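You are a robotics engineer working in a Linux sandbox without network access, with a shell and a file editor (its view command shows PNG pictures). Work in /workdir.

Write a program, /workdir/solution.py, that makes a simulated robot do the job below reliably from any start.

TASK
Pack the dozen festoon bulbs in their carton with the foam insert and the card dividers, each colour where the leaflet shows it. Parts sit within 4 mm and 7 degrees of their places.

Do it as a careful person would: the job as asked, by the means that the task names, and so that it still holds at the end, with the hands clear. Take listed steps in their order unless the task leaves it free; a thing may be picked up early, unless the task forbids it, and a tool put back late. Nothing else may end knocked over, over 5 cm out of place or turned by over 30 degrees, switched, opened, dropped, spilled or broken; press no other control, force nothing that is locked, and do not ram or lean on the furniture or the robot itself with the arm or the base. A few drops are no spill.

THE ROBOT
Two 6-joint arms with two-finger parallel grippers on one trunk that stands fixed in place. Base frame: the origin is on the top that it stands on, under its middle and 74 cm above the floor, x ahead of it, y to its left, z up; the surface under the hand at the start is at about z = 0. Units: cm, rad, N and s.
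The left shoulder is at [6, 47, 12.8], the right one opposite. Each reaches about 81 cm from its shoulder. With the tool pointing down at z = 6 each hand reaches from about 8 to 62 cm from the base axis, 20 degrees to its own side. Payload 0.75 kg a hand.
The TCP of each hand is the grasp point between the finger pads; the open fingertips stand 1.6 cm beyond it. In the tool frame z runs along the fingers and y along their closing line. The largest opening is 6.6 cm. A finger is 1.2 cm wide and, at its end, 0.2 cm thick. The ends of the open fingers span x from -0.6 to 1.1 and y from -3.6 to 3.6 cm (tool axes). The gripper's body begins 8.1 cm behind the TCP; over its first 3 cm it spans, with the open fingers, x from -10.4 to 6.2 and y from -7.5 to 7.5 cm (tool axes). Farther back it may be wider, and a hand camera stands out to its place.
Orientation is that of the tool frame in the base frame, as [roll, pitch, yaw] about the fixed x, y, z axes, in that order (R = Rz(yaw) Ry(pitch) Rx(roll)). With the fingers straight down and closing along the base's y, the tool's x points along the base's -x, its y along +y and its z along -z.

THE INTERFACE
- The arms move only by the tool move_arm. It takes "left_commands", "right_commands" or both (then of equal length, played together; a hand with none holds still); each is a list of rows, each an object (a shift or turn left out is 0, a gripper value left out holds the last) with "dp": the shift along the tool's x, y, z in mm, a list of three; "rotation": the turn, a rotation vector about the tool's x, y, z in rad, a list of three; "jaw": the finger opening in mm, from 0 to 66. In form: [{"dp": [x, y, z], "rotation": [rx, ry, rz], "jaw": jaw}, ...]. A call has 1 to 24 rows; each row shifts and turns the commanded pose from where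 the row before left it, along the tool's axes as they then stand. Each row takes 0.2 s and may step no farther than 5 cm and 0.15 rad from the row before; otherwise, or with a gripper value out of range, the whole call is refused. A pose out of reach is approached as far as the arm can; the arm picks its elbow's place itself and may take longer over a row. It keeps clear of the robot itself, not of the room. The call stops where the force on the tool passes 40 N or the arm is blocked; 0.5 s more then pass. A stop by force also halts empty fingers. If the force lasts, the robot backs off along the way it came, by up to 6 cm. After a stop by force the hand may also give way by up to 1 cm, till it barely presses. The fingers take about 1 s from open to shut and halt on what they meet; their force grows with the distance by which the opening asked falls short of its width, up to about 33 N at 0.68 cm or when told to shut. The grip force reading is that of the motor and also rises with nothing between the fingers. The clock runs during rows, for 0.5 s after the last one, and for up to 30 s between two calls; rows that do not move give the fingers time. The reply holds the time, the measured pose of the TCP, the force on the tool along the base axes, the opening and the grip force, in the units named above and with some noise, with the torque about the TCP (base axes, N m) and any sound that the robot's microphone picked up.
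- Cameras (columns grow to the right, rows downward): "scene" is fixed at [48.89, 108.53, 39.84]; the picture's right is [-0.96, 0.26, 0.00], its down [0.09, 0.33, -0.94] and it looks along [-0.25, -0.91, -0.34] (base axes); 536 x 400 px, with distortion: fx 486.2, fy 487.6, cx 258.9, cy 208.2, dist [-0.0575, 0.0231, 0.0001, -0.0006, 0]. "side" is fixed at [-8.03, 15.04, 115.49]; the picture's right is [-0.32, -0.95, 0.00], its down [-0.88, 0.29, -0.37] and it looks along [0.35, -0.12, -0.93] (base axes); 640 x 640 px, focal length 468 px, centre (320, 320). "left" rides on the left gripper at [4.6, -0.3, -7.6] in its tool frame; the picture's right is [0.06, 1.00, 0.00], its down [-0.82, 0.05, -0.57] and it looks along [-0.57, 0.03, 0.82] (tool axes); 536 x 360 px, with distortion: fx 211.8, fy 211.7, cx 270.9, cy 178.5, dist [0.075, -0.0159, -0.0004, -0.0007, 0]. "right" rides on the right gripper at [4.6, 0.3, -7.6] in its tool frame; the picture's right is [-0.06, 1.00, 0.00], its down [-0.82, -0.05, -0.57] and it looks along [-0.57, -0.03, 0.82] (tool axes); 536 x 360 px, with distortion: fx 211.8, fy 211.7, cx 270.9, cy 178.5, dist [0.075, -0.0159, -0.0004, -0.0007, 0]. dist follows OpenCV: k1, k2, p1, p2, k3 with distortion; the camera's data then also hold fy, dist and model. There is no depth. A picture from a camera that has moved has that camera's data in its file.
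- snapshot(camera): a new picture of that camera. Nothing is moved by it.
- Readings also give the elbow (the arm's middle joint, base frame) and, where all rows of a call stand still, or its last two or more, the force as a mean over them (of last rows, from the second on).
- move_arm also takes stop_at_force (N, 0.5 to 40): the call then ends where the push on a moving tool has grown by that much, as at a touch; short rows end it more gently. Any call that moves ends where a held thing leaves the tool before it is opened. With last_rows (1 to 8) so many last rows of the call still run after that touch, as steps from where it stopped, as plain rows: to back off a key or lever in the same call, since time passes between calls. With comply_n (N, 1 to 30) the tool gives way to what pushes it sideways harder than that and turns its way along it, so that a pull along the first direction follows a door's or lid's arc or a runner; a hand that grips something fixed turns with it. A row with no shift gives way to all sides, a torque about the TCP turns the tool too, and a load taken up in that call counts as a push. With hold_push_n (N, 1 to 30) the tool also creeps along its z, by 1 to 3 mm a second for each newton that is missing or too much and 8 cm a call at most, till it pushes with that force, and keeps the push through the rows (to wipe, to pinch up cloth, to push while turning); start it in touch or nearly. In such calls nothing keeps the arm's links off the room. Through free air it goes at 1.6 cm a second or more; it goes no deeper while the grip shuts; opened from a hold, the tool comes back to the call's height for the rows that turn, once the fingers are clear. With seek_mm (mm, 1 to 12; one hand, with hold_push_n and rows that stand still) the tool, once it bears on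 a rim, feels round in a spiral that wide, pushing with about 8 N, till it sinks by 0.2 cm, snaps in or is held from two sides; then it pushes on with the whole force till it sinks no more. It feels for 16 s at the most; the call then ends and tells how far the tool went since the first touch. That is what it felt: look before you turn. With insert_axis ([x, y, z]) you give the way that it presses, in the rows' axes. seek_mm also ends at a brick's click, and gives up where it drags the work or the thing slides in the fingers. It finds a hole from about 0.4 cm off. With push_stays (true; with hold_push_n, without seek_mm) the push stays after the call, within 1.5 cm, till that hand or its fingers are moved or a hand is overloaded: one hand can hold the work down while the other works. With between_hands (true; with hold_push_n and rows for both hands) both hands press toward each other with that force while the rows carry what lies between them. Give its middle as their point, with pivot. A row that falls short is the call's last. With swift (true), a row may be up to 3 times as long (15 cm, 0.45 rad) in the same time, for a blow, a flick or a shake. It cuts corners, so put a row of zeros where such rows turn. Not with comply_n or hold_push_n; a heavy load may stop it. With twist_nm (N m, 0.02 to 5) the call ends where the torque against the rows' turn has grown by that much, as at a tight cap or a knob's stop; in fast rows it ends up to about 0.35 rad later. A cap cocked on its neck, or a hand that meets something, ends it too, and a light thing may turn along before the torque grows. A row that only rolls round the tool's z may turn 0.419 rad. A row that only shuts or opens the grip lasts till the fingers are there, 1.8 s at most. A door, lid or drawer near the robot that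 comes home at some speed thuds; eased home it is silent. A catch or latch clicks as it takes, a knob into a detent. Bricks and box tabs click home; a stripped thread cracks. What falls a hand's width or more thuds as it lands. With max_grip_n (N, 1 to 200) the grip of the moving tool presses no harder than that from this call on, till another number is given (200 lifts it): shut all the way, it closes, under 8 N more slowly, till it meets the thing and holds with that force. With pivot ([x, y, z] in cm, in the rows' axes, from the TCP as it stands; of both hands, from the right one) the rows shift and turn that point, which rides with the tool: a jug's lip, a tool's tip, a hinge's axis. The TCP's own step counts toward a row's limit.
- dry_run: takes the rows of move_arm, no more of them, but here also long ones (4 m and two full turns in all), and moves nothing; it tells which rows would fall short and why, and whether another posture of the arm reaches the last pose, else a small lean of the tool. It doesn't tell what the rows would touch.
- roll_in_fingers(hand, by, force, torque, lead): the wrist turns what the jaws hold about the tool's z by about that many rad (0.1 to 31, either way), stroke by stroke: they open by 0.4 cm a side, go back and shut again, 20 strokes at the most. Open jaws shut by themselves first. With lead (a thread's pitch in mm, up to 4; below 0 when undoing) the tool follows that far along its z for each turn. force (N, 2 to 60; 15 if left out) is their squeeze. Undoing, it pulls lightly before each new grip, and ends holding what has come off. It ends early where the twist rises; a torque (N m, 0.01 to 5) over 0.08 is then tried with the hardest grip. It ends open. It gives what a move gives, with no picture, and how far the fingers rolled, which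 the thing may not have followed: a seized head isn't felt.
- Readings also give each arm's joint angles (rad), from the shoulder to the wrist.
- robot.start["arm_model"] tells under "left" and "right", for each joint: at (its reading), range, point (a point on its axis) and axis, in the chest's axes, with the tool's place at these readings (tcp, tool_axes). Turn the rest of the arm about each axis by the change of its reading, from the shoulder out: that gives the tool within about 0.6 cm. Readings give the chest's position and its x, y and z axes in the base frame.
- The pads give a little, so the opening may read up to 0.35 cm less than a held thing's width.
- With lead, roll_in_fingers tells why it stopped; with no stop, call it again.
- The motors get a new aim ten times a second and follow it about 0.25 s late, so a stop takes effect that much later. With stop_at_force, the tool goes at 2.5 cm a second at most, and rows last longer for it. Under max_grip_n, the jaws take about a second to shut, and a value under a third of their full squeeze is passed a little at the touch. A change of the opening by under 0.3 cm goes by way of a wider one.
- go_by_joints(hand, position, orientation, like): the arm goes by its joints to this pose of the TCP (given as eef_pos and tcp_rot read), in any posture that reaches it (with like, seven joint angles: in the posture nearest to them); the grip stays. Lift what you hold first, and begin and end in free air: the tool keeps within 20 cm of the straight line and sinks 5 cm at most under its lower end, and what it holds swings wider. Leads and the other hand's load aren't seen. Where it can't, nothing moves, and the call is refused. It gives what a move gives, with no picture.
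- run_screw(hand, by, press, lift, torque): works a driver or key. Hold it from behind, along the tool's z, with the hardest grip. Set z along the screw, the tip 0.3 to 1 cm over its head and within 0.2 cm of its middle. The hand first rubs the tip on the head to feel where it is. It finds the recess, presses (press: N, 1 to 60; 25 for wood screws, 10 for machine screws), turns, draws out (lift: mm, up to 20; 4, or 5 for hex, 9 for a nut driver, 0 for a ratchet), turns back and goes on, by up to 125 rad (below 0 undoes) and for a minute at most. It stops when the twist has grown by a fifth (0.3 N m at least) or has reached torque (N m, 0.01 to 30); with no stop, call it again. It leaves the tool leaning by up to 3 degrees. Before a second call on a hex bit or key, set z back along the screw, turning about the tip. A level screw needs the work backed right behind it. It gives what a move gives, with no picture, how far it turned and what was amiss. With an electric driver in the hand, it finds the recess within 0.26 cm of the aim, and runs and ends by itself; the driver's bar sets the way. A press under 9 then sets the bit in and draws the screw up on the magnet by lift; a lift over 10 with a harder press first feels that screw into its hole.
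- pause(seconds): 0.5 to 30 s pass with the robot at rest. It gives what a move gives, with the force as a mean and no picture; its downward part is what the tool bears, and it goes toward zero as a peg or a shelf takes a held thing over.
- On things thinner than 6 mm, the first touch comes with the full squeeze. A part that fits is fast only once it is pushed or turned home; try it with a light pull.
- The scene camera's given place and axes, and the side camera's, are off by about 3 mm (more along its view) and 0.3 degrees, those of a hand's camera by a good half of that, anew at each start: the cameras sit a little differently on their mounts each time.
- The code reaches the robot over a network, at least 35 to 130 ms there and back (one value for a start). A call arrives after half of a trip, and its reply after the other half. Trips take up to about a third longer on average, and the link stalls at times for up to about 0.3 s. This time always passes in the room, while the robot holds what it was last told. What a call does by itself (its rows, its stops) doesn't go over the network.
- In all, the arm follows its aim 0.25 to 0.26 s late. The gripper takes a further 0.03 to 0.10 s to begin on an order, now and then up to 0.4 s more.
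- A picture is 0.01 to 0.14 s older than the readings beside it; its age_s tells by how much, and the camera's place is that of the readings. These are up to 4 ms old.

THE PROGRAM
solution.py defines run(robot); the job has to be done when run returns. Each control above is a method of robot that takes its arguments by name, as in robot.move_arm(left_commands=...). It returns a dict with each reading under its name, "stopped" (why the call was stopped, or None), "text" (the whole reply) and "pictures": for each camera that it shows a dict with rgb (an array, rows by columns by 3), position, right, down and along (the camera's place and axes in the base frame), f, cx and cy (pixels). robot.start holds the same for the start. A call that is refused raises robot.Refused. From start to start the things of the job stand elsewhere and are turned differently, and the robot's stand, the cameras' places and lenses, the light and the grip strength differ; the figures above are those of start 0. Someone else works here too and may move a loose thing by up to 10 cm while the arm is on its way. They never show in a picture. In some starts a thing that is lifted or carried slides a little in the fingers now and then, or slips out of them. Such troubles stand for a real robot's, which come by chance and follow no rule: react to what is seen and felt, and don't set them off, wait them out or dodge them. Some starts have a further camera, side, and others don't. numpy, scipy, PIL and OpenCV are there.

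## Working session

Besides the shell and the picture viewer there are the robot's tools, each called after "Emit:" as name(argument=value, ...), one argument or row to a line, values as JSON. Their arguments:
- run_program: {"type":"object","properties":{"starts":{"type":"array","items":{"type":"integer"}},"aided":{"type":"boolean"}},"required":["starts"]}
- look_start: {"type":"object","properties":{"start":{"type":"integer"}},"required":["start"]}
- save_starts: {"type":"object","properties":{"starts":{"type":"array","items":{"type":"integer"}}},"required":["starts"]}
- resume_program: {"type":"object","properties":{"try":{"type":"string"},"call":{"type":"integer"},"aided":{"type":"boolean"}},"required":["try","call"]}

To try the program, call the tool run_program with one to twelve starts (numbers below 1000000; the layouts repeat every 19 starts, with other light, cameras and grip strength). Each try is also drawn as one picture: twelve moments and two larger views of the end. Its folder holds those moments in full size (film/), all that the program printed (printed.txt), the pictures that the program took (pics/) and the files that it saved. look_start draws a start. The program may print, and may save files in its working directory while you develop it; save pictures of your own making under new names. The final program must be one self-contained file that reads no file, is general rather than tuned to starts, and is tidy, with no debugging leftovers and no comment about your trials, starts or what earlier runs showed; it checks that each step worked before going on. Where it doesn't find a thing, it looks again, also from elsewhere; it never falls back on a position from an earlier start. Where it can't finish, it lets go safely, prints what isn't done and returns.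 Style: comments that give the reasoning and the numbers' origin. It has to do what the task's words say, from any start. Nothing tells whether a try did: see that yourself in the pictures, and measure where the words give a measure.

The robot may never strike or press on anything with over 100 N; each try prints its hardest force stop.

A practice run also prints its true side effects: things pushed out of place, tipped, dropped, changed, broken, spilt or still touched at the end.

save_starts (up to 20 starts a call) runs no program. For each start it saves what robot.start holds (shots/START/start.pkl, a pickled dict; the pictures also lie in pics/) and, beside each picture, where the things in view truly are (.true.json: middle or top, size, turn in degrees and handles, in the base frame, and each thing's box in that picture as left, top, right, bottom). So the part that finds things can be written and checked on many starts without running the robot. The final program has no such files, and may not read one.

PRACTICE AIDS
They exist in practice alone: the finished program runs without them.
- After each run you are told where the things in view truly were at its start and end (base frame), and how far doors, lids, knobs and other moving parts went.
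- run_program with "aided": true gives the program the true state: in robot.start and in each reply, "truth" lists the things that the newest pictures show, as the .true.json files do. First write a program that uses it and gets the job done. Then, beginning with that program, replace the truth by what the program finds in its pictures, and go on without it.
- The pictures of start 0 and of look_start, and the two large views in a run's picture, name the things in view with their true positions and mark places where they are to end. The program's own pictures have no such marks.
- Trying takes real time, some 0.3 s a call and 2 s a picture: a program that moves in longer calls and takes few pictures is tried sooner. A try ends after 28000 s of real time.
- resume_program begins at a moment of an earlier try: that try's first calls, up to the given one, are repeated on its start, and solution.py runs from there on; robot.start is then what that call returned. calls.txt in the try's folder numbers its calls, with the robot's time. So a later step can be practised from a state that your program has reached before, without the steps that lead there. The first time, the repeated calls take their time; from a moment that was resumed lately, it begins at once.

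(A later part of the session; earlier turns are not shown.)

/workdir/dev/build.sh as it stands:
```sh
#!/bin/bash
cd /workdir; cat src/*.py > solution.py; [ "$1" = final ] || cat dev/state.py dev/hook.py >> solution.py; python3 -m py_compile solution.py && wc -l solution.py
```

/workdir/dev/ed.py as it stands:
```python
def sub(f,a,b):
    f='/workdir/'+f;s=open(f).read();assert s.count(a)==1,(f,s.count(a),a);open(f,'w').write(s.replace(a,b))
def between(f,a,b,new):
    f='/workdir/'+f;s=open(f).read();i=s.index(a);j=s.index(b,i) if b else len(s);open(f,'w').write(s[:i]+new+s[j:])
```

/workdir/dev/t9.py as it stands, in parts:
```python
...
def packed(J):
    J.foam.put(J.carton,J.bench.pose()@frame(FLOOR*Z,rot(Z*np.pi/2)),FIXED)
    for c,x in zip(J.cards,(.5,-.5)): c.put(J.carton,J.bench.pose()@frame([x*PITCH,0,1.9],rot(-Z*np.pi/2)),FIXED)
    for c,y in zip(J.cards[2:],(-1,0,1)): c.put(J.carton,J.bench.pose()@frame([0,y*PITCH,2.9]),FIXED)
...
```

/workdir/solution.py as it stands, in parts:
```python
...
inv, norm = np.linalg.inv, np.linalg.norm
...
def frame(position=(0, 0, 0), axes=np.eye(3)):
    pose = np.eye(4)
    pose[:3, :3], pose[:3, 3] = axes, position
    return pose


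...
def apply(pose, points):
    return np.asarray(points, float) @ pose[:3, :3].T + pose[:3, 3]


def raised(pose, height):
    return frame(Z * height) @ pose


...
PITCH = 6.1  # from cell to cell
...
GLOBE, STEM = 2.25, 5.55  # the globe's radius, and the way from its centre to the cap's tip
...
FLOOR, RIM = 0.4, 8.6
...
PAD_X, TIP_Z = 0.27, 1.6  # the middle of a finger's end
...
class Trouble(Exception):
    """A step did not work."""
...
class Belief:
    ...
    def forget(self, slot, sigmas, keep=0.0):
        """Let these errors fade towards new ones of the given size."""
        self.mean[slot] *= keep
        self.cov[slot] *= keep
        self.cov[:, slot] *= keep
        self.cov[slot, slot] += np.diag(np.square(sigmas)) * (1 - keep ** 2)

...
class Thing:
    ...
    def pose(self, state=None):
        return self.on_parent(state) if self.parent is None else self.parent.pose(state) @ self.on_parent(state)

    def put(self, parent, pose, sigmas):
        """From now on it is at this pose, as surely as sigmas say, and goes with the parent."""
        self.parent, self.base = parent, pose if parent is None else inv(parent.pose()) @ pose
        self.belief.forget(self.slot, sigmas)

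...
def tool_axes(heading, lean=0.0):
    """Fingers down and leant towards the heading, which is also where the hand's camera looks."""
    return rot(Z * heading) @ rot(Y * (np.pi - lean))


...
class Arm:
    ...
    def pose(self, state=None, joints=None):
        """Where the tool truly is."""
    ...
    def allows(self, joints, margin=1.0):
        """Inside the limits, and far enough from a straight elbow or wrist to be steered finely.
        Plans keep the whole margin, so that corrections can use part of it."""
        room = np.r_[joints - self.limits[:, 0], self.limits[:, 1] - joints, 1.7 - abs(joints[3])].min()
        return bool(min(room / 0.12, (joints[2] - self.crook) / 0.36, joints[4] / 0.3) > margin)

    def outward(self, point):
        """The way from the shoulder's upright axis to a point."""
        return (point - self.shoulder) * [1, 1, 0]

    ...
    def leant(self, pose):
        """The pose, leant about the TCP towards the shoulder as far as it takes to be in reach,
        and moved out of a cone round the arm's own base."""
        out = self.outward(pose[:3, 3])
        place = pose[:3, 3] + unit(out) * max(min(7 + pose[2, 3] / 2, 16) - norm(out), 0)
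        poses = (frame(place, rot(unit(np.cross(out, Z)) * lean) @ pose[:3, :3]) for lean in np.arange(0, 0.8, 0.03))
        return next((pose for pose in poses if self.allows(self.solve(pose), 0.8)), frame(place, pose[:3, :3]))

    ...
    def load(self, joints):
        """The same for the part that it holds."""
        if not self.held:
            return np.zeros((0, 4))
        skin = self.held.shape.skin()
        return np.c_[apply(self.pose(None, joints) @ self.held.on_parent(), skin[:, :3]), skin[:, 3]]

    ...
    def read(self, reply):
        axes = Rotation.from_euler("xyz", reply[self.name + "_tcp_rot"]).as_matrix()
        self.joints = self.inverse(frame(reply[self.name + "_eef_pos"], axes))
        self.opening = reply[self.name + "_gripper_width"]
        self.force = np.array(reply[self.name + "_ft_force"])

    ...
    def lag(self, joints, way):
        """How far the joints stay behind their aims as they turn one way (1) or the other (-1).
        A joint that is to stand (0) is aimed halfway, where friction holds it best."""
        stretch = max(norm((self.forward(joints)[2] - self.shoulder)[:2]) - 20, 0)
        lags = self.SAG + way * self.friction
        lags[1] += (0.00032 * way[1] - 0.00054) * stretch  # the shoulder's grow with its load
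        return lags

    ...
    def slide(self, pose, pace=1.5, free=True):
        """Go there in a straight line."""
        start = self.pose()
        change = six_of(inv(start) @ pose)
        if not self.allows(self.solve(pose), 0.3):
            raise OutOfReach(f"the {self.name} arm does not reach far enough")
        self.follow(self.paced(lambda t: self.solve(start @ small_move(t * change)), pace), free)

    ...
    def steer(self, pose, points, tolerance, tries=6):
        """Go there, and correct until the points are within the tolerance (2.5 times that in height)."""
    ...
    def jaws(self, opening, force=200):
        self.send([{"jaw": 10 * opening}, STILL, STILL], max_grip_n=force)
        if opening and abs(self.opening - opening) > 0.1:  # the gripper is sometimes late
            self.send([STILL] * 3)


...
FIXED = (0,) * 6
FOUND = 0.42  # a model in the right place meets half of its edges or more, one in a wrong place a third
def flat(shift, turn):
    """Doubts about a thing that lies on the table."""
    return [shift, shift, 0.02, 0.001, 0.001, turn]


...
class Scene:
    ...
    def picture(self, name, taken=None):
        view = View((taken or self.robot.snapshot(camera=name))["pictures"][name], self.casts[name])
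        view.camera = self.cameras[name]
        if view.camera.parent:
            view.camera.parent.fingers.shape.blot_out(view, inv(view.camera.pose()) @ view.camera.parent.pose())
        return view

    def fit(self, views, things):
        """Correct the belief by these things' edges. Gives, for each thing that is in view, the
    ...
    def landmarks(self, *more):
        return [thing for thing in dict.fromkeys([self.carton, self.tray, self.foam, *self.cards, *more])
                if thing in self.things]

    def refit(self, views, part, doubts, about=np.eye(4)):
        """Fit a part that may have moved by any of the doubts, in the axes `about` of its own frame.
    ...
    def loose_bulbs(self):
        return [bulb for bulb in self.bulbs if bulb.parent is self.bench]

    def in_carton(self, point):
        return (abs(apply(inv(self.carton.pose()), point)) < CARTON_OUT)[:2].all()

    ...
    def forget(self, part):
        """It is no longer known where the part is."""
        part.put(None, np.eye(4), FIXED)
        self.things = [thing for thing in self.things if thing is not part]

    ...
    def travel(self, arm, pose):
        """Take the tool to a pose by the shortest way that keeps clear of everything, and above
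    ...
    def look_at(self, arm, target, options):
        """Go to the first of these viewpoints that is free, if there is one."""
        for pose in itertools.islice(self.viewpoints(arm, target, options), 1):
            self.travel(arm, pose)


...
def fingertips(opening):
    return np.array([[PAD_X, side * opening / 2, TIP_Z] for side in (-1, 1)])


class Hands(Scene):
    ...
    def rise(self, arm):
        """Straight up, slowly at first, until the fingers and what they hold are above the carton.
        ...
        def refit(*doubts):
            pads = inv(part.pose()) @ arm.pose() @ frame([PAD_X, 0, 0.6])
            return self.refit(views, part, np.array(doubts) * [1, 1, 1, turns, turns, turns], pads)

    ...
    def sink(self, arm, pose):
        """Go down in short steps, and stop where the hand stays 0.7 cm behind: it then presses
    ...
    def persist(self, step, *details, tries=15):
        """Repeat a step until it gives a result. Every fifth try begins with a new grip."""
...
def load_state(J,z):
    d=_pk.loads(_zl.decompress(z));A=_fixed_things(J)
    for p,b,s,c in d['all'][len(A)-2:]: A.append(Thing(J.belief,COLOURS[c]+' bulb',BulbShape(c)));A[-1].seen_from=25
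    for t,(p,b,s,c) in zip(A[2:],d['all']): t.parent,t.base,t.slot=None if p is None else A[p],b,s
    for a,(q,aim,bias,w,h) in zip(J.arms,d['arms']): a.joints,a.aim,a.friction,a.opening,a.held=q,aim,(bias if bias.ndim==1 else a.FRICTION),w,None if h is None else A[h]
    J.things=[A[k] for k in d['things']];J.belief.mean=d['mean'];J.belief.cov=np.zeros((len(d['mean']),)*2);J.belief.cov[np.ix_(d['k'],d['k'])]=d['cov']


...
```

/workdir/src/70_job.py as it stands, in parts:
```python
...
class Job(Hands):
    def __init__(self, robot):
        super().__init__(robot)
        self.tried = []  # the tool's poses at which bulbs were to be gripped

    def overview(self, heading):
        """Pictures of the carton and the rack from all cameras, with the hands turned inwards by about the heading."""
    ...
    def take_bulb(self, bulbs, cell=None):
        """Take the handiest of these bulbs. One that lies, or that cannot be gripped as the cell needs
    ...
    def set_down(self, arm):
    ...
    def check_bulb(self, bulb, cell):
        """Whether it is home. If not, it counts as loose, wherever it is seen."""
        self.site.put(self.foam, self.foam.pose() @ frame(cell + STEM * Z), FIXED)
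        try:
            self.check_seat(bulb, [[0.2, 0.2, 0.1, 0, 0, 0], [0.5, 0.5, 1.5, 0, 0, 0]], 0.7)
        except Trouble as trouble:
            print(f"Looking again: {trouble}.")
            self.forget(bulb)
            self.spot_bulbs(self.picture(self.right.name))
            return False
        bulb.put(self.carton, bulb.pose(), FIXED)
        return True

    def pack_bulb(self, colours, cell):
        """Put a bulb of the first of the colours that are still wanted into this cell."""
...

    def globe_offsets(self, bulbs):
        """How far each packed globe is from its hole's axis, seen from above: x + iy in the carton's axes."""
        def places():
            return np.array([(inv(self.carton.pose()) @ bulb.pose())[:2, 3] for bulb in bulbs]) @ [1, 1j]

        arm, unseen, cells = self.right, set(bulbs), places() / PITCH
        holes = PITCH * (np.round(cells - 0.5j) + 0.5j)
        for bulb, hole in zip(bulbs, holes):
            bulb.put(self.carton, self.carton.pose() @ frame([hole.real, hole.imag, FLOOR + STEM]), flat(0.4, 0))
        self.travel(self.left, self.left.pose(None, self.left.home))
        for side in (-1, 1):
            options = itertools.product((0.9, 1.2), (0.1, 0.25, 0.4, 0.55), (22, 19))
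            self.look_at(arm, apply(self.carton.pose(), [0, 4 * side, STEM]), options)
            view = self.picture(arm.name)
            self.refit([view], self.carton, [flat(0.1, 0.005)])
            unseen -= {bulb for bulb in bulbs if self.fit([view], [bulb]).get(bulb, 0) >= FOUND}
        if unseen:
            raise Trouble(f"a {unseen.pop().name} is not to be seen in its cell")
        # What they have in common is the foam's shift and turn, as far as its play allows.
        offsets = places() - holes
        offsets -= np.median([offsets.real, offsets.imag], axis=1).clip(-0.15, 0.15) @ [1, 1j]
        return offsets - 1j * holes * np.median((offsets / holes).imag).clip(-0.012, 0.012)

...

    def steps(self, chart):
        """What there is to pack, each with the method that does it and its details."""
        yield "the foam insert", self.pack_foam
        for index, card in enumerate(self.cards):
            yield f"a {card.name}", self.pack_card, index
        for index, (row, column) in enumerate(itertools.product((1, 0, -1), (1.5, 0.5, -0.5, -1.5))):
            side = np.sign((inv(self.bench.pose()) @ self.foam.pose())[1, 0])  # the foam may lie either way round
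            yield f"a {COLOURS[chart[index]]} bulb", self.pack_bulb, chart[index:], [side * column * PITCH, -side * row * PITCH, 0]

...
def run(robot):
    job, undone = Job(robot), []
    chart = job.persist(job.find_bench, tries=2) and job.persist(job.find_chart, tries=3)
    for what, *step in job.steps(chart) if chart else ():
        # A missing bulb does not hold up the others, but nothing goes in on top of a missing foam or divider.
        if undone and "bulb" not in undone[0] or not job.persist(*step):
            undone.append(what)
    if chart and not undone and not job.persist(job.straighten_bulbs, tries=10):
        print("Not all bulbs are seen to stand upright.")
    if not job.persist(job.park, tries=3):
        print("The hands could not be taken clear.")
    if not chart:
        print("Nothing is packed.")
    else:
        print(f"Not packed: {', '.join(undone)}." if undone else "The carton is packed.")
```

```bash
cd /workdir; python3 - <<'E'
exec(open('dev/ed.py').read())
sub('src/70_job.py',"options = itertools.product((0.9, 1.2), (0.1, 0.25, 0.4, 0.55), (22, 19))","options = [(heading, lean, 22) for lean in (0.1, 0.2, 0.3, 0.4, 0.55) for heading in (0.9, 1.2)]")
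E
sed -i 's/^STEPS=6/STEPS=99/' dev/hook.py
cat > dev/r_straight.py <<'E'
def _run(robot):
    _d='/workdir/runs/023_start91/';now=robot.start;robot.start=_pk.load(open(_d+'start.pkl','rb'));job=Job(robot);load_state(job,open(_d+'st872.z','rb').read())
    for a in job.arms: a.read(now);a.aim=a.joints+a.lag(a.joints,np.zeros(6))
    for b in job.loose_bulbs():
        if job.in_carton(b.pose()[:3,3]): b.put(job.carton,b.pose(),FIXED)
    B=[b for b in job.bulbs if b.parent is job.carton];go=Job.globe_offsets
    def truth(n0):
        out={}
        for k,a,x in robot.rec[n0:]:
            for t in x.get('truth',[]):
                if 'bulb' in t['name']:
                    i=int(np.argmin([norm(b.pose()[:2,3]-t['centre'][:2]) for b in B]));out[i]=t['tilt']
        return ' '.join('%4s'%out.get(i,'?') for i in range(len(B)))
    def measured(bs):
        n0=len(robot.rec);r=go(job,bs);print(_N[0],'off ',' '.join('%.2f'%abs(x) for x in r));print(_N[0],'tilt',truth(n0));return r
    job.globe_offsets=measured
    print(job.persist(job.straighten_bulbs,tries=3))
    for batch in PUSH:
        for k,d in batch:
            job.globe_offsets=lambda bs:np.eye(12)[k]*d
            job.persist(job.straighten_bulbs,tries=1)
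        print('pushed',batch)
        job.globe_offsets=measured
        print(job.persist(job.straighten_bulbs,tries=6))
    job.persist(job.park)
PUSH=[[(0,.75),(5,-.75j),(6,.53+.53j),(11,-.75)]]
E
dev/build.sh; cat dev/r_straight.py >> solution.py
```

```text
2134 solution.py
```

Emit:
resume_program(
  try="023_start91",
  call=873,
  aided=true,
)

```text
start 91: the program ran to its end; ended at 1711 s after 132 calls; force stops 0; side effects: none; picture: runs/026_start91/film.png
truly, at the start (base frame, cm): foam insert middle [31.8, 40.2, 1.3], turned 10.0 degrees; long divider middle [36.0, 14.6, 3.5], turned 0.0 degrees; long divider middle [36.0, 11.0, 3.5], turned 0.0 degrees; short divider middle [36.0, 25.4, 3.0], turned 0.0 degrees; short divider middle [36.0, 21.8, 3.0], turned 0.0 degrees; short divider middle [36.0, 18.2, 3.0], turned 0.0 degrees; red festoon bulb middle [12.8, -38.5, 4.3], turned -87.0 degrees; yellow festoon bulb middle [16.0, -50.6, 4.2], turned 115.0 degrees; green festoon bulb middle [43.8, -52.7, 3.9], turned 19.0 degrees; blue festoon bulb middle [47.7, -44.2, 4.3], turned -129.0 degrees; green festoon bulb middle [24.9, -52.5, 3.9], turned 180.0 degrees; blue festoon bulb middle [51.3, -54.3, 3.9], turned -37.0 degrees; red festoon bulb middle [16.1, -18.8, 3.9], turned 169.0 degrees; yellow festoon bulb middle [65.9, -37.4, 3.9], turned -175.0 degrees; yellow festoon bulb middle [49.9, -21.5, 3.9], turned -118.0 degrees; red festoon bulb middle [16.9, -8.4, 3.9], turned -56.0 degrees
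truly, at the end (base frame, cm): foam insert middle [36.1, -7.1, 1.7], turned -90.0 degrees; long divider middle [33.0, -7.2, 4.6], turned -90.0 degrees; long divider middle [39.1, -7.1, 4.6], turned -90.0 degrees; short divider middle [36.0, -1.0, 5.1], turned 0.0 degrees; short divider middle [36.1, -7.2, 5.1], turned 0.0 degrees; short divider middle [36.1, -13.3, 5.1], turned 0.0 degrees; red festoon bulb middle [29.8, -4.1, 4.3], turned -14.0 degrees; yellow festoon bulb middle [30.0, 2.0, 4.3], turned -170.0 degrees; green festoon bulb middle [42.2, -10.0, 4.3], turned 79.0 degrees; blue festoon bulb middle [36.0, -4.1, 4.3], turned -88.0 degrees; green festoon bulb middle [29.8, -16.3, 4.3], turned 124.0 degrees; blue festoon bulb middle [42.1, -16.3, 4.3], turned -75.0 degrees; red festoon bulb middle [36.0, -10.2, 4.3], turned 146.0 degrees; yellow festoon bulb middle [42.2, -4.1, 4.3], turned -146.0 degrees; yellow festoon bulb middle [36.0, -16.3, 4.3], turned 91.0 degrees; red festoon bulb middle [42.2, 2.0, 4.3], turned -83.0 degrees
6 off  0.09 0.06 0.54 0.14 0.12 0.07 0.03 0.12 0.09 0.03 0.09 0.08
6 tilt    0    0    ?    0    0    ?    0    0    0    0    0    0
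24 off  0.08 0.10 0.09 0.13 0.10 0.07 0.04 0.16 0.12 0.02 0.07 0.05
24 tilt    0    0    ?    0    0    ?    0    0    0    0    0    0
True
pushed [(0, 0.75), (5, (-0-0.75j)), (6, (0.53+0.53j)), (11, -0.75)]
79 off  0.21 0.08 0.06 0.15 0.09 0.06 0.64 0.10 0.07 0.06 0.04 0.64
79 tilt    0    0    ?    0    0    ?    9    0    0    0    0    9
96 off  0.16 0.06 0.04 0.10 0.04 0.03 0.56 0.09 0.02 0.05 0.03 0.15
96 tilt    0    0    ?    0    0    ?    9    0    0    0    0    0
113 off  0.16 0.07 0.05 0.08 0.03 0.02 0.58 0.10 0.03 0.04 0.03 0.14
113 tilt    0    0    ?    0    0    ?    9    0    0    0    0    0
130 off  0.14 0.07 0.04 0.12 0.03 0.05 0.27 0.08 0.02 0.06 0.02 0.13
130 tilt    0    0    ?    0    0    ?    0    0    0    0    0    0
True
calls 132 real 1201 s
```

```bash
cd /workdir; awk '$1>=79 && $1<=130' runs/026_start91/log.txt | grep -v "> \(travel\|recover\|rise\)" | cut -c1-170 | grep -v "^\(79\|96\|113\|130\) FIT"
```

```text
80 mv right 4 dq [1.63 -3.31 6.01 -2.82 -5.65 -3.24] dp [-0.05 -0.02 -0.01] F [4.9 10. 1.2] w 6.6
81 FIT ri ca49 lo99 lo94 sh76 sh84 sh80 ye100 bl100 fo2 re80 ye95 gr95 gr90 bl96 re100 re100 | right -4.92 3.39 13.95 / 179.6 11.3 -120.5 d[0.04 -0.01 -0.05] 0.1 | yello 
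82 jaw [(0.0, 21.0)]
83 mv right 4 dq [-0.02 -4.61 6.91 4.85 -6.19 -6.41] dp [-0.11 -0.01 0.02] F [1.3 1.7 3.9] w 0.0
83 steer 1 miss [-0.1 -0. 0.02] max 0.10 F [1.3 1.7 3.9]
83 > sink right t=1113
84 mv right 1 dq [-0.03 1.18 -5.22 2.47 7.1 -0.86] dp [-0.03 0.02 0.08] F [0.7 2.3 2.5] w 0.0
85 mv right 1 dq [0.2 0.16 5.65 -2.11 -2.21 4.11] dp [-0.03 -0.11 -0.18] F [2.1 1.9 6.9] w 0.0
86 mv right 7 dq [-0.87 5.22 -2.87 4.03 3.3 -1.22] dp [-0.02 0.01 -0.19] F [5.3 8.5 2. ] w 0.0
87 mv right 7 dq [0.48 1.58 -3.29 -1.33 3. 8.81] dp [0.01 0.02 0.02] F [0.2 0.5 -3.4] w 0.0
88 mv right 1 dq [-0.16 3.3 -7.85 1.24 7.91 3.74] dp [0.01 0.04 0.07] F [0.3 -0.7 -3.8] w 0.0
89 jaw [(0.61, 0.0)]
91 jaw [(6.6, 0.1)]
91 > straighten_bulbs t=1124
91 > globe_offsets t=1124
92 mv left 1 dq [-1.32 -7.25 -1.88 -2.33 3.42 4.31] dp [-0.12 -0.06 0.28] F [0.6 1.5 3.1] w 6.56
93 mv right 6 dq [-1.57 1.86 -9.34 -4.52 2.3 2.61] dp [0.23 0.03 0.22] F [2.7 4.9 0.7] w 6.6
94 FIT ri ca90 tr100 lo92 lo100 sh75 sh82 sh79 fo13 | right -0.85 -5.72 19.00 / 179.6 5.4 -128.6 d[0. -0.05 0.03] 0.2
94 FIT ri ye94 | right -0.85 -5.72 19.00 / 179.6 5.4 -128.6 d[0. 0. -0.] 0.0 | yello 6.39 2.92 5.90 / 0.1 0.5 -0.1 d[0.16 -0. 0. ] 0.0
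94 FIT ri ye100 | right -0.85 -5.72 19.00 / 179.6 5.4 -128.6 d[0. -0. -0.] 0.0 | yello 0.00 -9.29 5.93 / 0.1 0.5 -0.1 d[-0.12 -0.01 0.01] 0.0
94 FIT ri bl87 | right -0.85 -5.72 19.00 / 179.6 5.4 -128.7 d[-0. -0. -0.] 0.0 | blue -6.05 -3.15 5.99 / 0.1 0.5 -0.1 d[-0.07 0.02 0.01] 0.0
94 FIT ri re88 | right -0.85 -5.72 19.00 / 179.6 5.4 -128.7 d[-0. 0. -0.] 0.0 | red b 6.34 9.10 5.91 / 0.1 0.5 -0.1 d[0.1 0.08 0. ] 0.0
94 FIT ri | right -0.85 -5.72 19.00 / 179.6 5.4 -128.7 d[-0. 0. -0.] 0.0 | yello -5.96 9.02 6.01 / 0.1 0.5 -0.1 d[0. -0.01 -0. ] 0.0
94 FIT ri | right -0.85 -5.72 19.00 / 179.6 5.4 -128.7 d[-0. -0. -0.] 0.0 | green 0.24 8.97 5.96 / 0.1 0.5 -0.1 d[0.1 -0.06 -0. ] 0.0
94 FIT ri gr81 | right -0.85 -5.72 19.00 / 179.6 5.4 -128.7 d[-0. 0. 0.] 0.0 | green 6.06 -3.69 5.88 / 0.1 0.5 -0.1 d[-0.17 -0.5 -0. ] 0.0
94 FIT ri gr86 | right -0.85 -5.72 19.00 / 179.6 5.4 -128.7 d[-0. -0. -0.] 0.0 | green -6.12 -9.24 5.97 / 0.1 0.5 -0.1 d[-0.14 0.02 0. ] 0.0
94 FIT ri bl100 | right -0.85 -5.72 19.00 / 179.6 5.4 -128.7 d[-0. 0. -0.] 0.0 | blue 0.13 2.97 5.95 / 0.1 0.5 -0.1 d[-0. 0.04 0. ] 0.0
94 FIT ri bl93 | right -0.85 -5.72 19.00 / 179.6 5.4 -128.7 d[-0. 0. 0.] 0.0 | blue 6.22 -9.25 5.87 / 0.1 0.5 -0.1 d[0. 0.03 -0. ] 0.0
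94 FIT ri re96 | right -0.85 -5.72 19.00 / 179.6 5.4 -128.7 d[-0. -0. -0.] 0.0 | red b 0.11 -3.17 5.94 / 0.1 0.5 -0.1 d[-0.02 0. 0.01] 0.0
94 FIT ri re95 | right -0.85 -5.72 19.00 / 179.6 5.4 -128.7 d[-0. 0. -0.] 0.0 | red b -6.12 2.91 6.00 / 0.1 0.5 -0.1 d[-0.16 -0.02 0. ] 0.0
95 mv right 4 dq [0.65 2.23 1.38 4.04 -1.88 -1.02] dp [-0.08 0.09 -0.16] F [-6. -10. -4.3] w 6.6
97 mv right 6 dq [-1.5 -0.25 -3.39 -6.38 1.27 6.13] dp [0.18 -0.09 0.13] F [8.4 9. 1.1] w 6.6
98 FIT ri ca98 lo94 lo76 sh78 sh86 sh91 ye89 fo12 ye64 gr100 gr91 bl83 bl100 re97 re100 | right 6.15 -3.38 13.76 / 179.6 11.2 -134.7 d[0.01 -0.02 0.02] 0.1 | yello 6.35 2
99 jaw [(0.0, 21.0)]
100 mv right 4 dq [0.57 -3.91 8.32 -0.28 -8.57 -0.77] dp [-0.05 -0.01 -0.04] F [1.5 0.6 2.9] w 0.0
100 steer 1 miss [-0.04 -0.02 -0.04] max 0.06 F [1.5 0.6 2.9]
100 > sink right t=1143
101 mv right 1 dq [0.48 -0.28 4.49 0.52 -4.28 -1.19] dp [-0.05 -0. -0.12] F [2.3 1.6 2.5] w 0.0
102 mv right 1 dq [0.21 -0.12 11.15 -2.94 -2.37 7.28] dp [-0.14 -0.21 -0.35] F [4.1 2.9 9.7] w 0.0
103 mv right 5 dq [2.98 0.96 2.74 -1.45 5.74 -0.63] dp [-0.22 -0.05 -0.17] F [-5.7 -6.9 -1.2] w 0.0
104 mv right 7 dq [-0.44 -6.57 8.99 0.17 -2.78 0.07] dp [-0.1 -0.13 0.05] F [0.1 0. -4.6] w 0.0
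105 mv right 2 dq [1. -3.09 3.49 -2.95 1.46 0.81] dp [-0.07 -0.08 0.04] F [-0.8 -0.3 -4.1] w 0.0
106 jaw [(0.61, 0.0)]
108 jaw [(6.6, 0.1)]
108 > straighten_bulbs t=1150
108 > globe_offsets t=1150
109 mv left 1 dq [1.21 -8.78 3.05 1.7 0.99 -4.41] dp [-0.15 0.11 0.18] F [0.6 0.4 -3.7] w 6.56
110 mv right 5 dq [2.1 -0.98 7.18 0.34 -4.46 2.23] dp [-0.12 0.01 -0.18] F [6.2 8. 1.1] w 6.6
111 FIT ri ca88 tr100 lo94 lo100 sh76 sh80 sh77 fo15 | right -0.59 -5.62 19.36 / -179.9 5.9 -128.7 d[0.02 -0.01 0.03] 0.0
111 FIT ri ye94 | right -0.59 -5.61 19.36 / -179.9 5.9 -128.7 d[0. 0. -0.] 0.0 | yello 6.37 2.92 5.90 / 0.1 0.4 -0.1 d[0.14 -0.01 0. ] 0.0
111 FIT ri ye100 | right -0.59 -5.62 19.35 / -179.9 5.9 -128.7 d[0. -0. -0.] 0.0 | yello -0.01 -9.29 5.93 / 0.1 0.4 -0.1 d[-0.11 -0.02 0.01] 0.0
111 FIT ri bl97 | right -0.59 -5.62 19.35 / -179.9 5.9 -128.7 d[-0. -0. -0.] 0.0 | blue -6.06 -3.14 5.98 / 0.1 0.4 -0.1 d[-0.07 0.01 0.01] 0.0
111 FIT ri re100 | right -0.59 -5.62 19.35 / -179.9 5.9 -128.7 d[0. 0. -0.] 0.0 | red b 6.29 9.11 5.91 / 0.1 0.4 -0.1 d[0.06 0.09 0. ] 0.0
111 FIT ri | right -0.59 -5.62 19.35 / -179.9 5.9 -128.7 d[0. 0. -0.] 0.0 | yello -5.99 9.06 5.99 / 0.1 0.4 -0.1 d[-0.02 0.02 0. ] 0.0
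111 FIT ri | right -0.59 -5.62 19.35 / -179.9 5.9 -128.7 d[0. 0. -0.] 0.0 | green 0.11 9.26 5.95 / 0.1 0.4 -0.1 d[-0.02 0.22 0. ] 0.0
111 FIT ri gr81 | right -0.59 -5.62 19.35 / -179.9 5.9 -128.7 d[-0. 0. -0.] 0.0 | green 6.05 -3.70 5.89 / 0.1 0.4 -0.1 d[-0.16 -0.53 -0. ] 0.0
111 FIT ri gr100 | right -0.59 -5.62 19.35 / -179.9 5.9 -128.7 d[0. 0. -0.] 0.0 | green -6.15 -9.24 5.97 / 0.1 0.4 -0.1 d[-0.15 0.02 0. ] 0.0
111 FIT ri bl100 | right -0.59 -5.62 19.35 / -179.9 5.9 -128.7 d[0. 0. -0.] 0.0 | blue 0.10 3.03 5.94 / 0.1 0.4 -0.1 d[-0.02 0.1 0. ] 0.0
111 FIT ri bl100 | right -0.59 -5.61 19.35 / -179.9 5.9 -128.7 d[-0. 0. 0.] 0.0 | blue 6.21 -9.24 5.87 / 0.1 0.4 -0.1 d[0.01 0.03 -0.01] 0.0
111 FIT ri re100 | right -0.59 -5.62 19.35 / -179.9 5.9 -128.7 d[0. -0. -0.] 0.0 | red b 0.09 -3.16 5.94 / 0.1 0.4 -0.1 d[-0.02 0. 0.01] 0.0
111 FIT ri re96 | right -0.59 -5.61 19.35 / -179.9 5.9 -128.7 d[-0. 0. -0.] 0.0 | red b -6.15 2.95 5.99 / 0.1 0.4 -0.1 d[-0.16 0.01 0.01] 0.0
112 mv right 4 dq [-3.9 1.3 0.77 2.2 4.46 -4.69] dp [0.08 -0.17 -0.11] F [-4.1 -7.3 -3.3] w 6.6
114 mv right 6 dq [-1.62 -1.55 -1.23 -3.2 -1.58 7.26] dp [0.14 -0.05 0.13] F [7.5 8. 0.7] w 6.6
115 FIT ri ca98 lo96 lo78 sh75 sh87 sh88 ye94 fo0 ye70 gr89 gr85 bl83 bl97 re97 re94 | right 6.20 -3.47 13.78 / 179.8 11.2 -134.6 d[0.01 -0.04 0.03] 0.1 | yello 6.35 2.86
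116 jaw [(0.0, 21.4)]
117 mv right 4 dq [-0.39 0.4 -1.71 6.44 1.74 -4.43] dp [-0.06 0.07 0.02] F [1. 0.2 3.2] w 0.0
117 steer 1 miss [-0.07 0.07 0.03] max 0.10 F [1. 0.2 3.2]
117 > sink right t=1172
118 mv right 1 dq [-0.3 -3.35 6.1 -2.36 -6.17 0.04] dp [0.01 -0.06 0. ] F [1.3 1.1 3.3] w 0.0
119 mv right 1 dq [1.43 2.89 6.57 -2.19 1.55 -1.86] dp [-0.17 -0.13 -0.38] F [6.8 6.2 7.9] w 0.0
120 mv right 6 dq [3.79 6.22 0.14 -1.56 8.08 2.04] dp [-0.24 -0.02 -0.37] F [-6. -5.7 1.3] w 0.0
121 mv right 7 dq [-0.59 -1.64 0.79 0.44 1.45 -0.45] dp [-0.02 -0.05 0.05] F [0. 0.6 -4.5] w 0.0
122 mv right 1 dq [-0.41 2.31 -0.88 0.61 2.98 -1.39] dp [-0.01 -0.03 -0.11] F [0.1 -1.1 -3.9] w 0.0
123 jaw [(0.61, 0.0)]
125 jaw [(6.6, 0.1)]
125 > straighten_bulbs t=1182
125 > globe_offsets t=1182
126 mv left 1 dq [-2.47 -4.46 3.92 1.26 -2.25 -0.9 ] dp [-0.09 -0.03 0.02] F [1.3 0.1 1.8] w 6.56
127 mv right 4 dq [2.85 1.63 -6.46 -1.95 4.38 2.71] dp [-0.03 0.11 0.13] F [6.5 7.2 0.8] w 6.6
128 FIT ri ca84 tr100 lo91 lo100 sh75 sh78 sh77 fo16 | right -0.71 -5.74 19.02 / 179.9 5.8 -128.8 d[-0.01 -0.04 -0.02] 0.1
128 FIT ri ye89 | right -0.71 -5.74 19.02 / 179.9 5.8 -128.8 d[0. 0. -0.] 0.0 | yello 6.36 2.94 5.91 / 0.0 0.5 0.1 d[0.12 -0.01 0. ] 0.0
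128 FIT ri ye100 | right -0.71 -5.75 19.02 / 179.9 5.8 -128.8 d[0. -0. -0.] 0.0 | yello 0.00 -9.30 5.96 / 0.0 0.5 0.1 d[-0.16 -0.03 0.01] 0.0
128 FIT ri bl95 | right -0.71 -5.75 19.01 / 179.9 5.8 -128.8 d[-0. -0. -0.] 0.0 | blue -6.04 -3.18 6.02 / 0.0 0.5 0.1 d[-0.09 0. 0.01] 0.0
128 FIT ri re88 | right -0.71 -5.75 19.01 / 179.9 5.8 -128.8 d[0. 0. -0.] 0.0 | red b 6.33 9.08 5.91 / 0.0 0.5 0.1 d[0.1 0.04 0. ] 0.0
128 FIT ri | right -0.71 -5.75 19.01 / 179.9 5.8 -128.8 d[-0. -0. -0.] 0.0 | yello -5.96 9.01 6.02 / 0.0 0.5 0.1 d[0.01 -0.01 0. ] 0.0
128 FIT ri | right -0.71 -5.75 19.01 / 179.9 5.8 -128.8 d[-0. -0. -0.] 0.0 | green 0.22 9.01 5.96 / 0.0 0.5 0.1 d[0.09 -0.02 -0. ] 0.0
128 FIT ri gr100 | right -0.71 -5.75 19.01 / 179.9 5.8 -128.8 d[0. -0. -0.] 0.0 | green 6.36 -2.98 5.91 / 0.0 0.5 0.1 d[0.1 0.17 0. ] 0.0
128 FIT ri gr92 | right -0.71 -5.75 19.01 / 179.9 5.8 -128.8 d[-0. -0. -0.] 0.0 | green -6.11 -9.26 6.01 / 0.0 0.5 0.1 d[-0.17 0.02 0. ] 0.0
128 FIT ri bl100 | right -0.71 -5.75 19.01 / 179.9 5.8 -128.8 d[-0. 0. -0.] 0.0 | blue 0.12 2.94 5.97 / 0.0 0.5 0.1 d[-0.03 0.01 0. ] 0.0
128 FIT ri bl96 | right -0.71 -5.75 19.01 / 179.9 5.8 -128.8 d[0. -0. -0.] 0.0 | blue 6.17 -9.34 5.92 / 0.0 0.5 0.1 d[-0.1 -0.08 0.01] 0.0
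128 FIT ri re100 | right -0.71 -5.75 19.01 / 179.9 5.8 -128.8 d[-0. -0. -0.] 0.0 | red b 0.10 -3.19 5.97 / 0.0 0.5 0.1 d[-0.06 -0.02 0. ] 0.0
128 FIT ri re96 | right -0.71 -5.75 19.01 / 179.9 5.8 -128.8 d[-0. 0. -0.] 0.0 | red b -6.11 2.89 6.02 / 0.0 0.5 0.1 d[-0.15 -0.03 0. ] 0.0
129 mv right 4 dq [0.67 -0.12 1.24 1.4 1.28 -2.6 ] dp [-0.08 -0.01 -0.04] F [-5. -8.8 -4.2] w 6.6
130 > park t=1197
```

View /workdir/runs/026_start91/film.png

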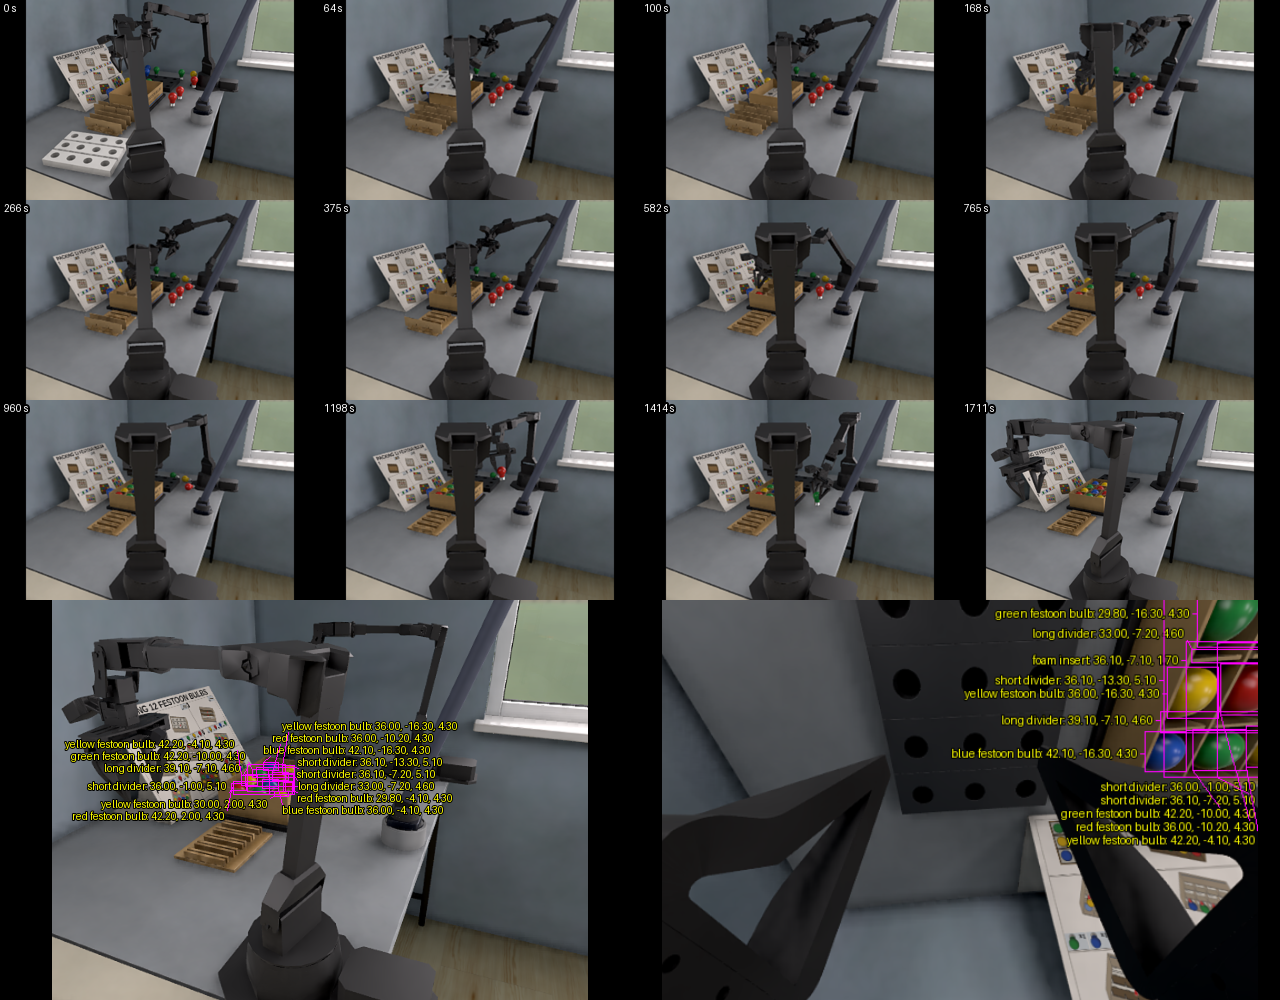

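```bash
cd /workdir; sed -i 's/^PUSH=.*/PUSH=[[(k,.85*np.exp(2.4j*k+1j)) for k in range(j,12,2)] for j in (0,1)]/; s/straighten_bulbs,tries=6/straighten_bulbs,tries=14/' dev/r_straight.py; dev/build.sh; cat dev/r_straight.py >> solution.py
```

```text
2134 solution.py
```

Emit:
resume_program(
  try="023_start91",
  call=873,
  aided=true,
)

```text
start 91: the program ran to its end; ended at 1922 s after 259 calls; force stops 0; side effects: none; picture: runs/027_start91/film.png
truly, at the start (base frame, cm): foam insert middle [31.8, 40.2, 1.3], turned 10.0 degrees; long divider middle [36.0, 14.6, 3.5], turned 0.0 degrees; long divider middle [36.0, 11.0, 3.5], turned 0.0 degrees; short divider middle [36.0, 25.4, 3.0], turned 0.0 degrees; short divider middle [36.0, 21.8, 3.0], turned 0.0 degrees; short divider middle [36.0, 18.2, 3.0], turned 0.0 degrees; red festoon bulb middle [12.8, -38.5, 4.3], turned -87.0 degrees; yellow festoon bulb middle [16.0, -50.6, 4.2], turned 115.0 degrees; green festoon bulb middle [43.8, -52.7, 3.9], turned 19.0 degrees; blue festoon bulb middle [47.7, -44.2, 4.3], turned -129.0 degrees; green festoon bulb middle [24.9, -52.5, 3.9], turned 180.0 degrees; blue festoon bulb middle [51.3, -54.3, 3.9], turned -37.0 degrees; red festoon bulb middle [16.1, -18.8, 3.9], turned 169.0 degrees; yellow festoon bulb middle [65.9, -37.4, 3.9], turned -175.0 degrees; yellow festoon bulb middle [49.9, -21.5, 3.9], turned -118.0 degrees; red festoon bulb middle [16.9, -8.4, 3.9], turned -56.0 degrees
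truly, at the end (base frame, cm): foam insert middle [36.1, -7.1, 1.7], turned -90.0 degrees; long divider middle [33.0, -7.1, 4.6], turned -90.0 degrees; long divider middle [39.1, -7.0, 4.6], turned -90.0 degrees; short divider middle [36.1, -1.0, 5.1], turned 0.0 degrees; short divider middle [36.1, -7.1, 5.1], turned 0.0 degrees; short divider middle [36.2, -13.2, 5.1], turned 0.0 degrees; red festoon bulb middle [30.0, -4.0, 4.3], turned -16.0 degrees; yellow festoon bulb middle [30.0, 2.1, 4.3], turned -169.0 degrees; green festoon bulb middle [42.2, -10.1, 4.3], turned 78.0 degrees; blue festoon bulb middle [36.1, -4.0, 4.3], turned -88.0 degrees; green festoon bulb middle [30.1, -16.4, 4.3], turned 125.0 degrees; blue festoon bulb middle [42.1, -16.2, 4.3], turned -79.0 degrees; red festoon bulb middle [36.1, -10.1, 4.3], turned 146.0 degrees; yellow festoon bulb middle [42.2, -4.0, 4.3], turned -143.0 degrees; yellow festoon bulb middle [36.1, -16.2, 4.3], turned 94.0 degrees; red festoon bulb middle [42.2, 2.2, 4.3], turned -80.0 degrees
6 off  0.08 0.05 0.53 0.12 0.12 0.04 0.04 0.12 0.11 0.03 0.09 0.08
6 tilt    0    0    ?    0    0    ?    0    0    0    0    0    0
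24 off  0.09 0.07 0.32 0.15 0.12 0.05 0.04 0.14 0.12 0.02 0.07 0.07
24 tilt    0    0    ?    0    0    ?    0    0    0    0    0    0
True
pushed [(0, np.complex128(0.45925695998791877+0.715250337086712j)), (2, np.complex128(0.752691589400121-0.39491185250169375j)), (4, np.complex128(-0.32753746215605517-0.7843591083708855j)), (6, np.complex128(-0.8100099793541028+0.25765060323384836j)), (8, np.complex128(0.18578736261747325+0.8294474401019292j)), (10, np.complex128(0.8425223900839526-0.11249898758310707j))]
107 off  0.05 0.02 0.08 0.13 0.09 0.14 0.08 0.02 0.58 0.07 0.72 0.05
107 tilt    0    0    ?    0    0    ?    0    0    9    0   11    0
124 off  0.07 0.00 0.08 0.12 0.12 0.11 0.06 0.01 0.49 0.08 0.20 0.04
124 tilt    0    0    ?    0    0    ?    0    0    8    0    5    0
142 off  0.03 0.06 0.10 0.09 0.13 0.05 0.06 0.06 0.16 0.05 0.17 0.01
142 tilt    0    0    ?    0    0    ?    0    0    0    0    0    0
True
pushed [(1, np.complex128(-0.8217784636925419-0.21720993672280653j)), (3, np.complex128(-0.2882816318362593+0.7996209731778071j)), (5, np.complex128(0.7713297642326667+0.3571419813026448j)), (7, np.complex128(0.42326277237015314-0.7371218525627441j)), (9, np.complex128(-0.6972596396123674-0.48613680684312677j)), (11, np.complex128(-0.5452817916890255+0.6520488997402006j))]
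223 off  0.02 0.10 0.08 0.21 0.07 0.12 0.04 0.61 0.05 0.80 0.03 0.05
223 tilt    0    0    ?    0    0    ?    0    8    0   10    0    0
240 off  0.05 0.04 0.07 0.23 0.08 0.11 0.04 0.56 0.03 0.02 0.01 0.04
240 tilt    0    0    ?    0    0    ?    0    8    0    2    0    0
257 off  0.07 0.06 0.04 0.23 0.01 0.12 0.06 0.12 0.01 0.06 0.01 0.01
257 tilt    0    0    ?    0    0    ?    0    0    0    0    0    0
True
calls 259 real 417 s
```

```bash
cd /workdir; python3 - <<'E'
exec(open('dev/ed.py').read())
f='src/70_job.py'
sub(f,"""were to be gripped
""","""were to be gripped
        self.packed = {}  # the cell of each bulb that was seen to be home
""")
sub(f,"""        bulb.put(self.carton, bulb.pose(), FIXED)
        return True
""","""        bulb.put(self.carton, bulb.pose(), FIXED)
        self.packed[bulb] = cell
        return True
""")
between(f,"    def globe_offsets(","    def steps(",'''    # The last look

    def globe_offsets(self):
        """How far each packed globe that is seen from above is from its hole's axis: x + iy in the carton's axes."""
        def place(bulb):
            return (inv(self.carton.pose()) @ bulb.pose())[:2, 3] @ [1, 1j]

        def hole(bulb):
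            return PITCH * (np.round(place(bulb) / PITCH - 0.5j) + 0.5j)

        arm, seen = self.right, set()
        for bulb in self.packed:
            bulb.put(self.carton, self.carton.pose() @ frame([hole(bulb).real, hole(bulb).imag, FLOOR + STEM]), flat(0.4, 0))
        self.travel(self.left, self.left.pose(None, self.left.home))
        for side in (-1, 1):
            options = [(heading, lean, 22) for lean in (0.1, 0.2, 0.3, 0.4, 0.55) for heading in (0.9, 1.2)]
            self.look_at(arm, apply(self.carton.pose(), [0, 4 * side, STEM]), options)
            view = self.picture(arm.name)
            self.refit([view], self.carton, [flat(0.1, 0.005)])
            seen |= {bulb for bulb in self.packed if self.fit([view], [bulb]).get(bulb, 0) >= FOUND}
        if len(seen) <= len(self.packed) / 2:
            raise Trouble("the packed bulbs are not to be seen")
        # What they have in common is the foam's shift and turn, as far as its play allows.
        holes, offsets = np.array([(hole(bulb), place(bulb) - hole(bulb)) for bulb in seen]).T
        offsets -= np.median([offsets.real, offsets.imag], axis=1).clip(-0.15, 0.15) @ [1, 1j]
        return dict(zip(seen, offsets - 1j * holes * np.median((offsets / holes).imag).clip(-0.012, 0.012)))

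    def straighten(self, bulb, offset):
        """Draw a leaning bulb upright, with the shut fingers on its top."""
        arm, top = self.right, bulb.pose()[:3, 3] + GLOBE * Z
        out = arm.outward(top)
        axes = arm.leant(frame(top + 7 * Z, tool_axes(np.arctan2(out[1], out[0]), 0.2)))[:3, :3]
        touch = frame(top, axes) @ frame([-PAD_X - 0.5, 0, -TIP_Z])  # with the fingertips' lower edge
        self.travel(arm, raised(touch, 4))
        self.fit([self.picture(arm.name)], self.landmarks(*self.packed))
        arm.jaws(0)
        arm.steer(raised(touch, 0.5), fingertips(0), 0.12)
        self.sink(arm, raised(touch, -0.3))  # that presses with about 6 N
        # It rocks on its cap's tip, 7.8 cm below the top; the globe is 4.3 cm above the hole's middle.
        way = -7.8 / 4.3 * self.carton.pose()[:3, :2] @ [offset.real, offset.imag]
        arm.slide(frame(way) @ raised(touch, -0.3), 0.3, free=False)
        self.rise(arm)

    def inspect(self):
        """Whether all packed bulbs stand upright in their cells. If not, one of them is put right."""
        offsets = self.globe_offsets()
        worst = max(self.packed, key=lambda bulb: abs(offsets.get(bulb, np.inf)))
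        # A bulb can come to rest against its hole's edge, leaning by 8 to 11 degrees. Its globe is
        # then 0.5 cm or more off, an upright one's at most 0.25.
        if worst not in offsets:  # someone may have moved it
            self.forget(worst)
            self.persist(self.pack_bulb, [worst.shape.colour], self.packed.pop(worst))
        elif abs(offsets[worst]) > 0.37:
            self.straighten(worst, offsets[worst])
        else:
            return True
        return False

''')
between(f,"    if chart and not undone and not","",'''    if not chart:
        print("Nothing is packed.")
    elif undone:
        print(f"Not packed: {', '.join(undone)}.")
    elif job.persist(job.inspect) and len(job.packed) == len(chart):
        print("The carton is packed.")
    else:
        print("Not all bulbs are seen to stand upright in their cells.")
    if not job.persist(job.park, tries=3):
        print("The hands could not be taken clear.")
''')
E
cat > dev/r_straight.py <<'E'
def _run(robot):
    _d='/workdir/runs/023_start91/';now=robot.start;robot.start=_pk.load(open(_d+'start.pkl','rb'));job=Job(robot);load_state(job,open(_d+'st872.z','rb').read())
    for a in job.arms: a.read(now);a.aim=a.joints+a.lag(a.joints,np.zeros(6))
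    for b in job.loose_bulbs():
        if job.in_carton(b.pose()[:3,3]): b.put(job.carton,b.pose(),FIXED)
    B=[b for b in job.bulbs if b.parent is job.carton];go=job.globe_offsets
    job.packed={b:(np.round(apply(inv(job.foam.pose()),b.pose()[:3,3])*[2,2,0]/PITCH)*PITCH/2).tolist() for b in B}
    def measured():
        r=go();print(_N[0],'off ',' '.join('%.2f'%abs(r.get(b,9)) for b in job.packed));return r
    job.globe_offsets=measured
    # take one bulb out, and let the program believe that it is still in
    b=B[8];T=inv(job.carton.pose())@b.pose();b.put(job.bench,b.pose(),FIXED)
    arm=job.take_bulb([b])
    while arm.held: job.set_down(arm)
    b.put(job.carton,job.carton.pose()@T,FIXED);print(_N[0],'out',b.name,T[:3,3])
    print(job.persist(job.inspect),len(job.packed))
    job.persist(job.park)
E
dev/build.sh; cat dev/r_straight.py >> solution.py
```

```text
2151 solution.py
```

Emit:
resume_program(
  try="023_start91",
  call=873,
  aided=true,
)

```text
start 91: the program ran to its end; ended at 1461 s after 0 calls; force stops 0; side effects: none; picture: runs/028_start91/film.png
truly, at the start (base frame, cm): foam insert middle [31.8, 40.2, 1.3], turned 10.0 degrees; long divider middle [36.0, 14.6, 3.5], turned 0.0 degrees; long divider middle [36.0, 11.0, 3.5], turned 0.0 degrees; short divider middle [36.0, 25.4, 3.0], turned 0.0 degrees; short divider middle [36.0, 21.8, 3.0], turned 0.0 degrees; short divider middle [36.0, 18.2, 3.0], turned 0.0 degrees; red festoon bulb middle [12.8, -38.5, 4.3], turned -87.0 degrees; yellow festoon bulb middle [16.0, -50.6, 4.2], turned 115.0 degrees; green festoon bulb middle [43.8, -52.7, 3.9], turned 19.0 degrees; blue festoon bulb middle [47.7, -44.2, 4.3], turned -129.0 degrees; green festoon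 bulb middle [24.9, -52.5, 3.9], turned 180.0 degrees; blue festoon bulb middle [51.3, -54.3, 3.9], turned -37.0 degrees; red festoon bulb middle [16.1, -18.8, 3.9], turned 169.0 degrees; yellow festoon bulb middle [65.9, -37.4, 3.9], turned -175.0 degrees; yellow festoon bulb middle [49.9, -21.5, 3.9], turned -118.0 degrees; red festoon bulb middle [16.9, -8.4, 3.9], turned -56.0 degrees
truly, at the end (base frame, cm): foam insert middle [36.0, -7.1, 1.7], turned -90.0 degrees; long divider middle [33.0, -7.2, 4.6], turned -90.0 degrees; long divider middle [39.1, -7.2, 4.6], turned -90.0 degrees; short divider middle [36.1, -1.1, 5.1], turned 0.0 degrees; short divider middle [36.1, -7.2, 5.1], turned 0.0 degrees; short divider middle [36.0, -13.3, 5.1], turned 0.0 degrees; red festoon bulb middle [30.0, -4.1, 4.3], turned -17.0 degrees; yellow festoon bulb middle [30.1, 2.0, 4.3], turned -171.0 degrees; green festoon bulb middle [42.0, -10.2, 4.3], turned 75.0 degrees; blue festoon bulb middle [35.9, -4.1, 4.3], turned -88.0 degrees; green festoon bulb middle [29.7, -16.3, 4.3], turned 124.0 degrees; blue festoon bulb middle [42.0, -16.4, 4.3], turned -74.0 degrees; red festoon bulb middle [36.1, -10.2, 4.3], turned 145.0 degrees; yellow festoon bulb middle [42.1, -4.2, 4.3], turned -142.0 degrees; yellow festoon bulb middle [35.9, -16.3, 4.3], turned 91.0 degrees; red festoon bulb middle [42.2, 1.9, 4.3], turned -83.0 degrees
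Traceback (most recent call last):
  File "solution.py", line 2144, in run
    try: _run(R)
         ~~~~^^^
  File "solution.py", line 2164, in _run
    arm=job.take_bulb([b])
  File "solution.py", line 2105, in g
    r=f(self,*a,**k)
  File "solution.py", line 1895, in take_bulb
    raise Trouble(f"the {bulbs[0].name} is out of reach")
<run_path>.Trouble: the blue bulb is out of reach

calls 0 real 21 s
```

```bash
cd /workdir; python3 - <<'E'
s=open('dev/r_straight.py').read()
i=s.index("    # take one");j=s.index("    print(job.persist(job.inspect)")
s=s[:i]+s[j:]
s=s.replace("r=go();","r=go();[r.pop(B[k],0) for k in (0,8,9)];")
open('dev/r_straight.py','w').write(s)
E
dev/build.sh; cat dev/r_straight.py >> solution.py
```

```text
2151 solution.py
```

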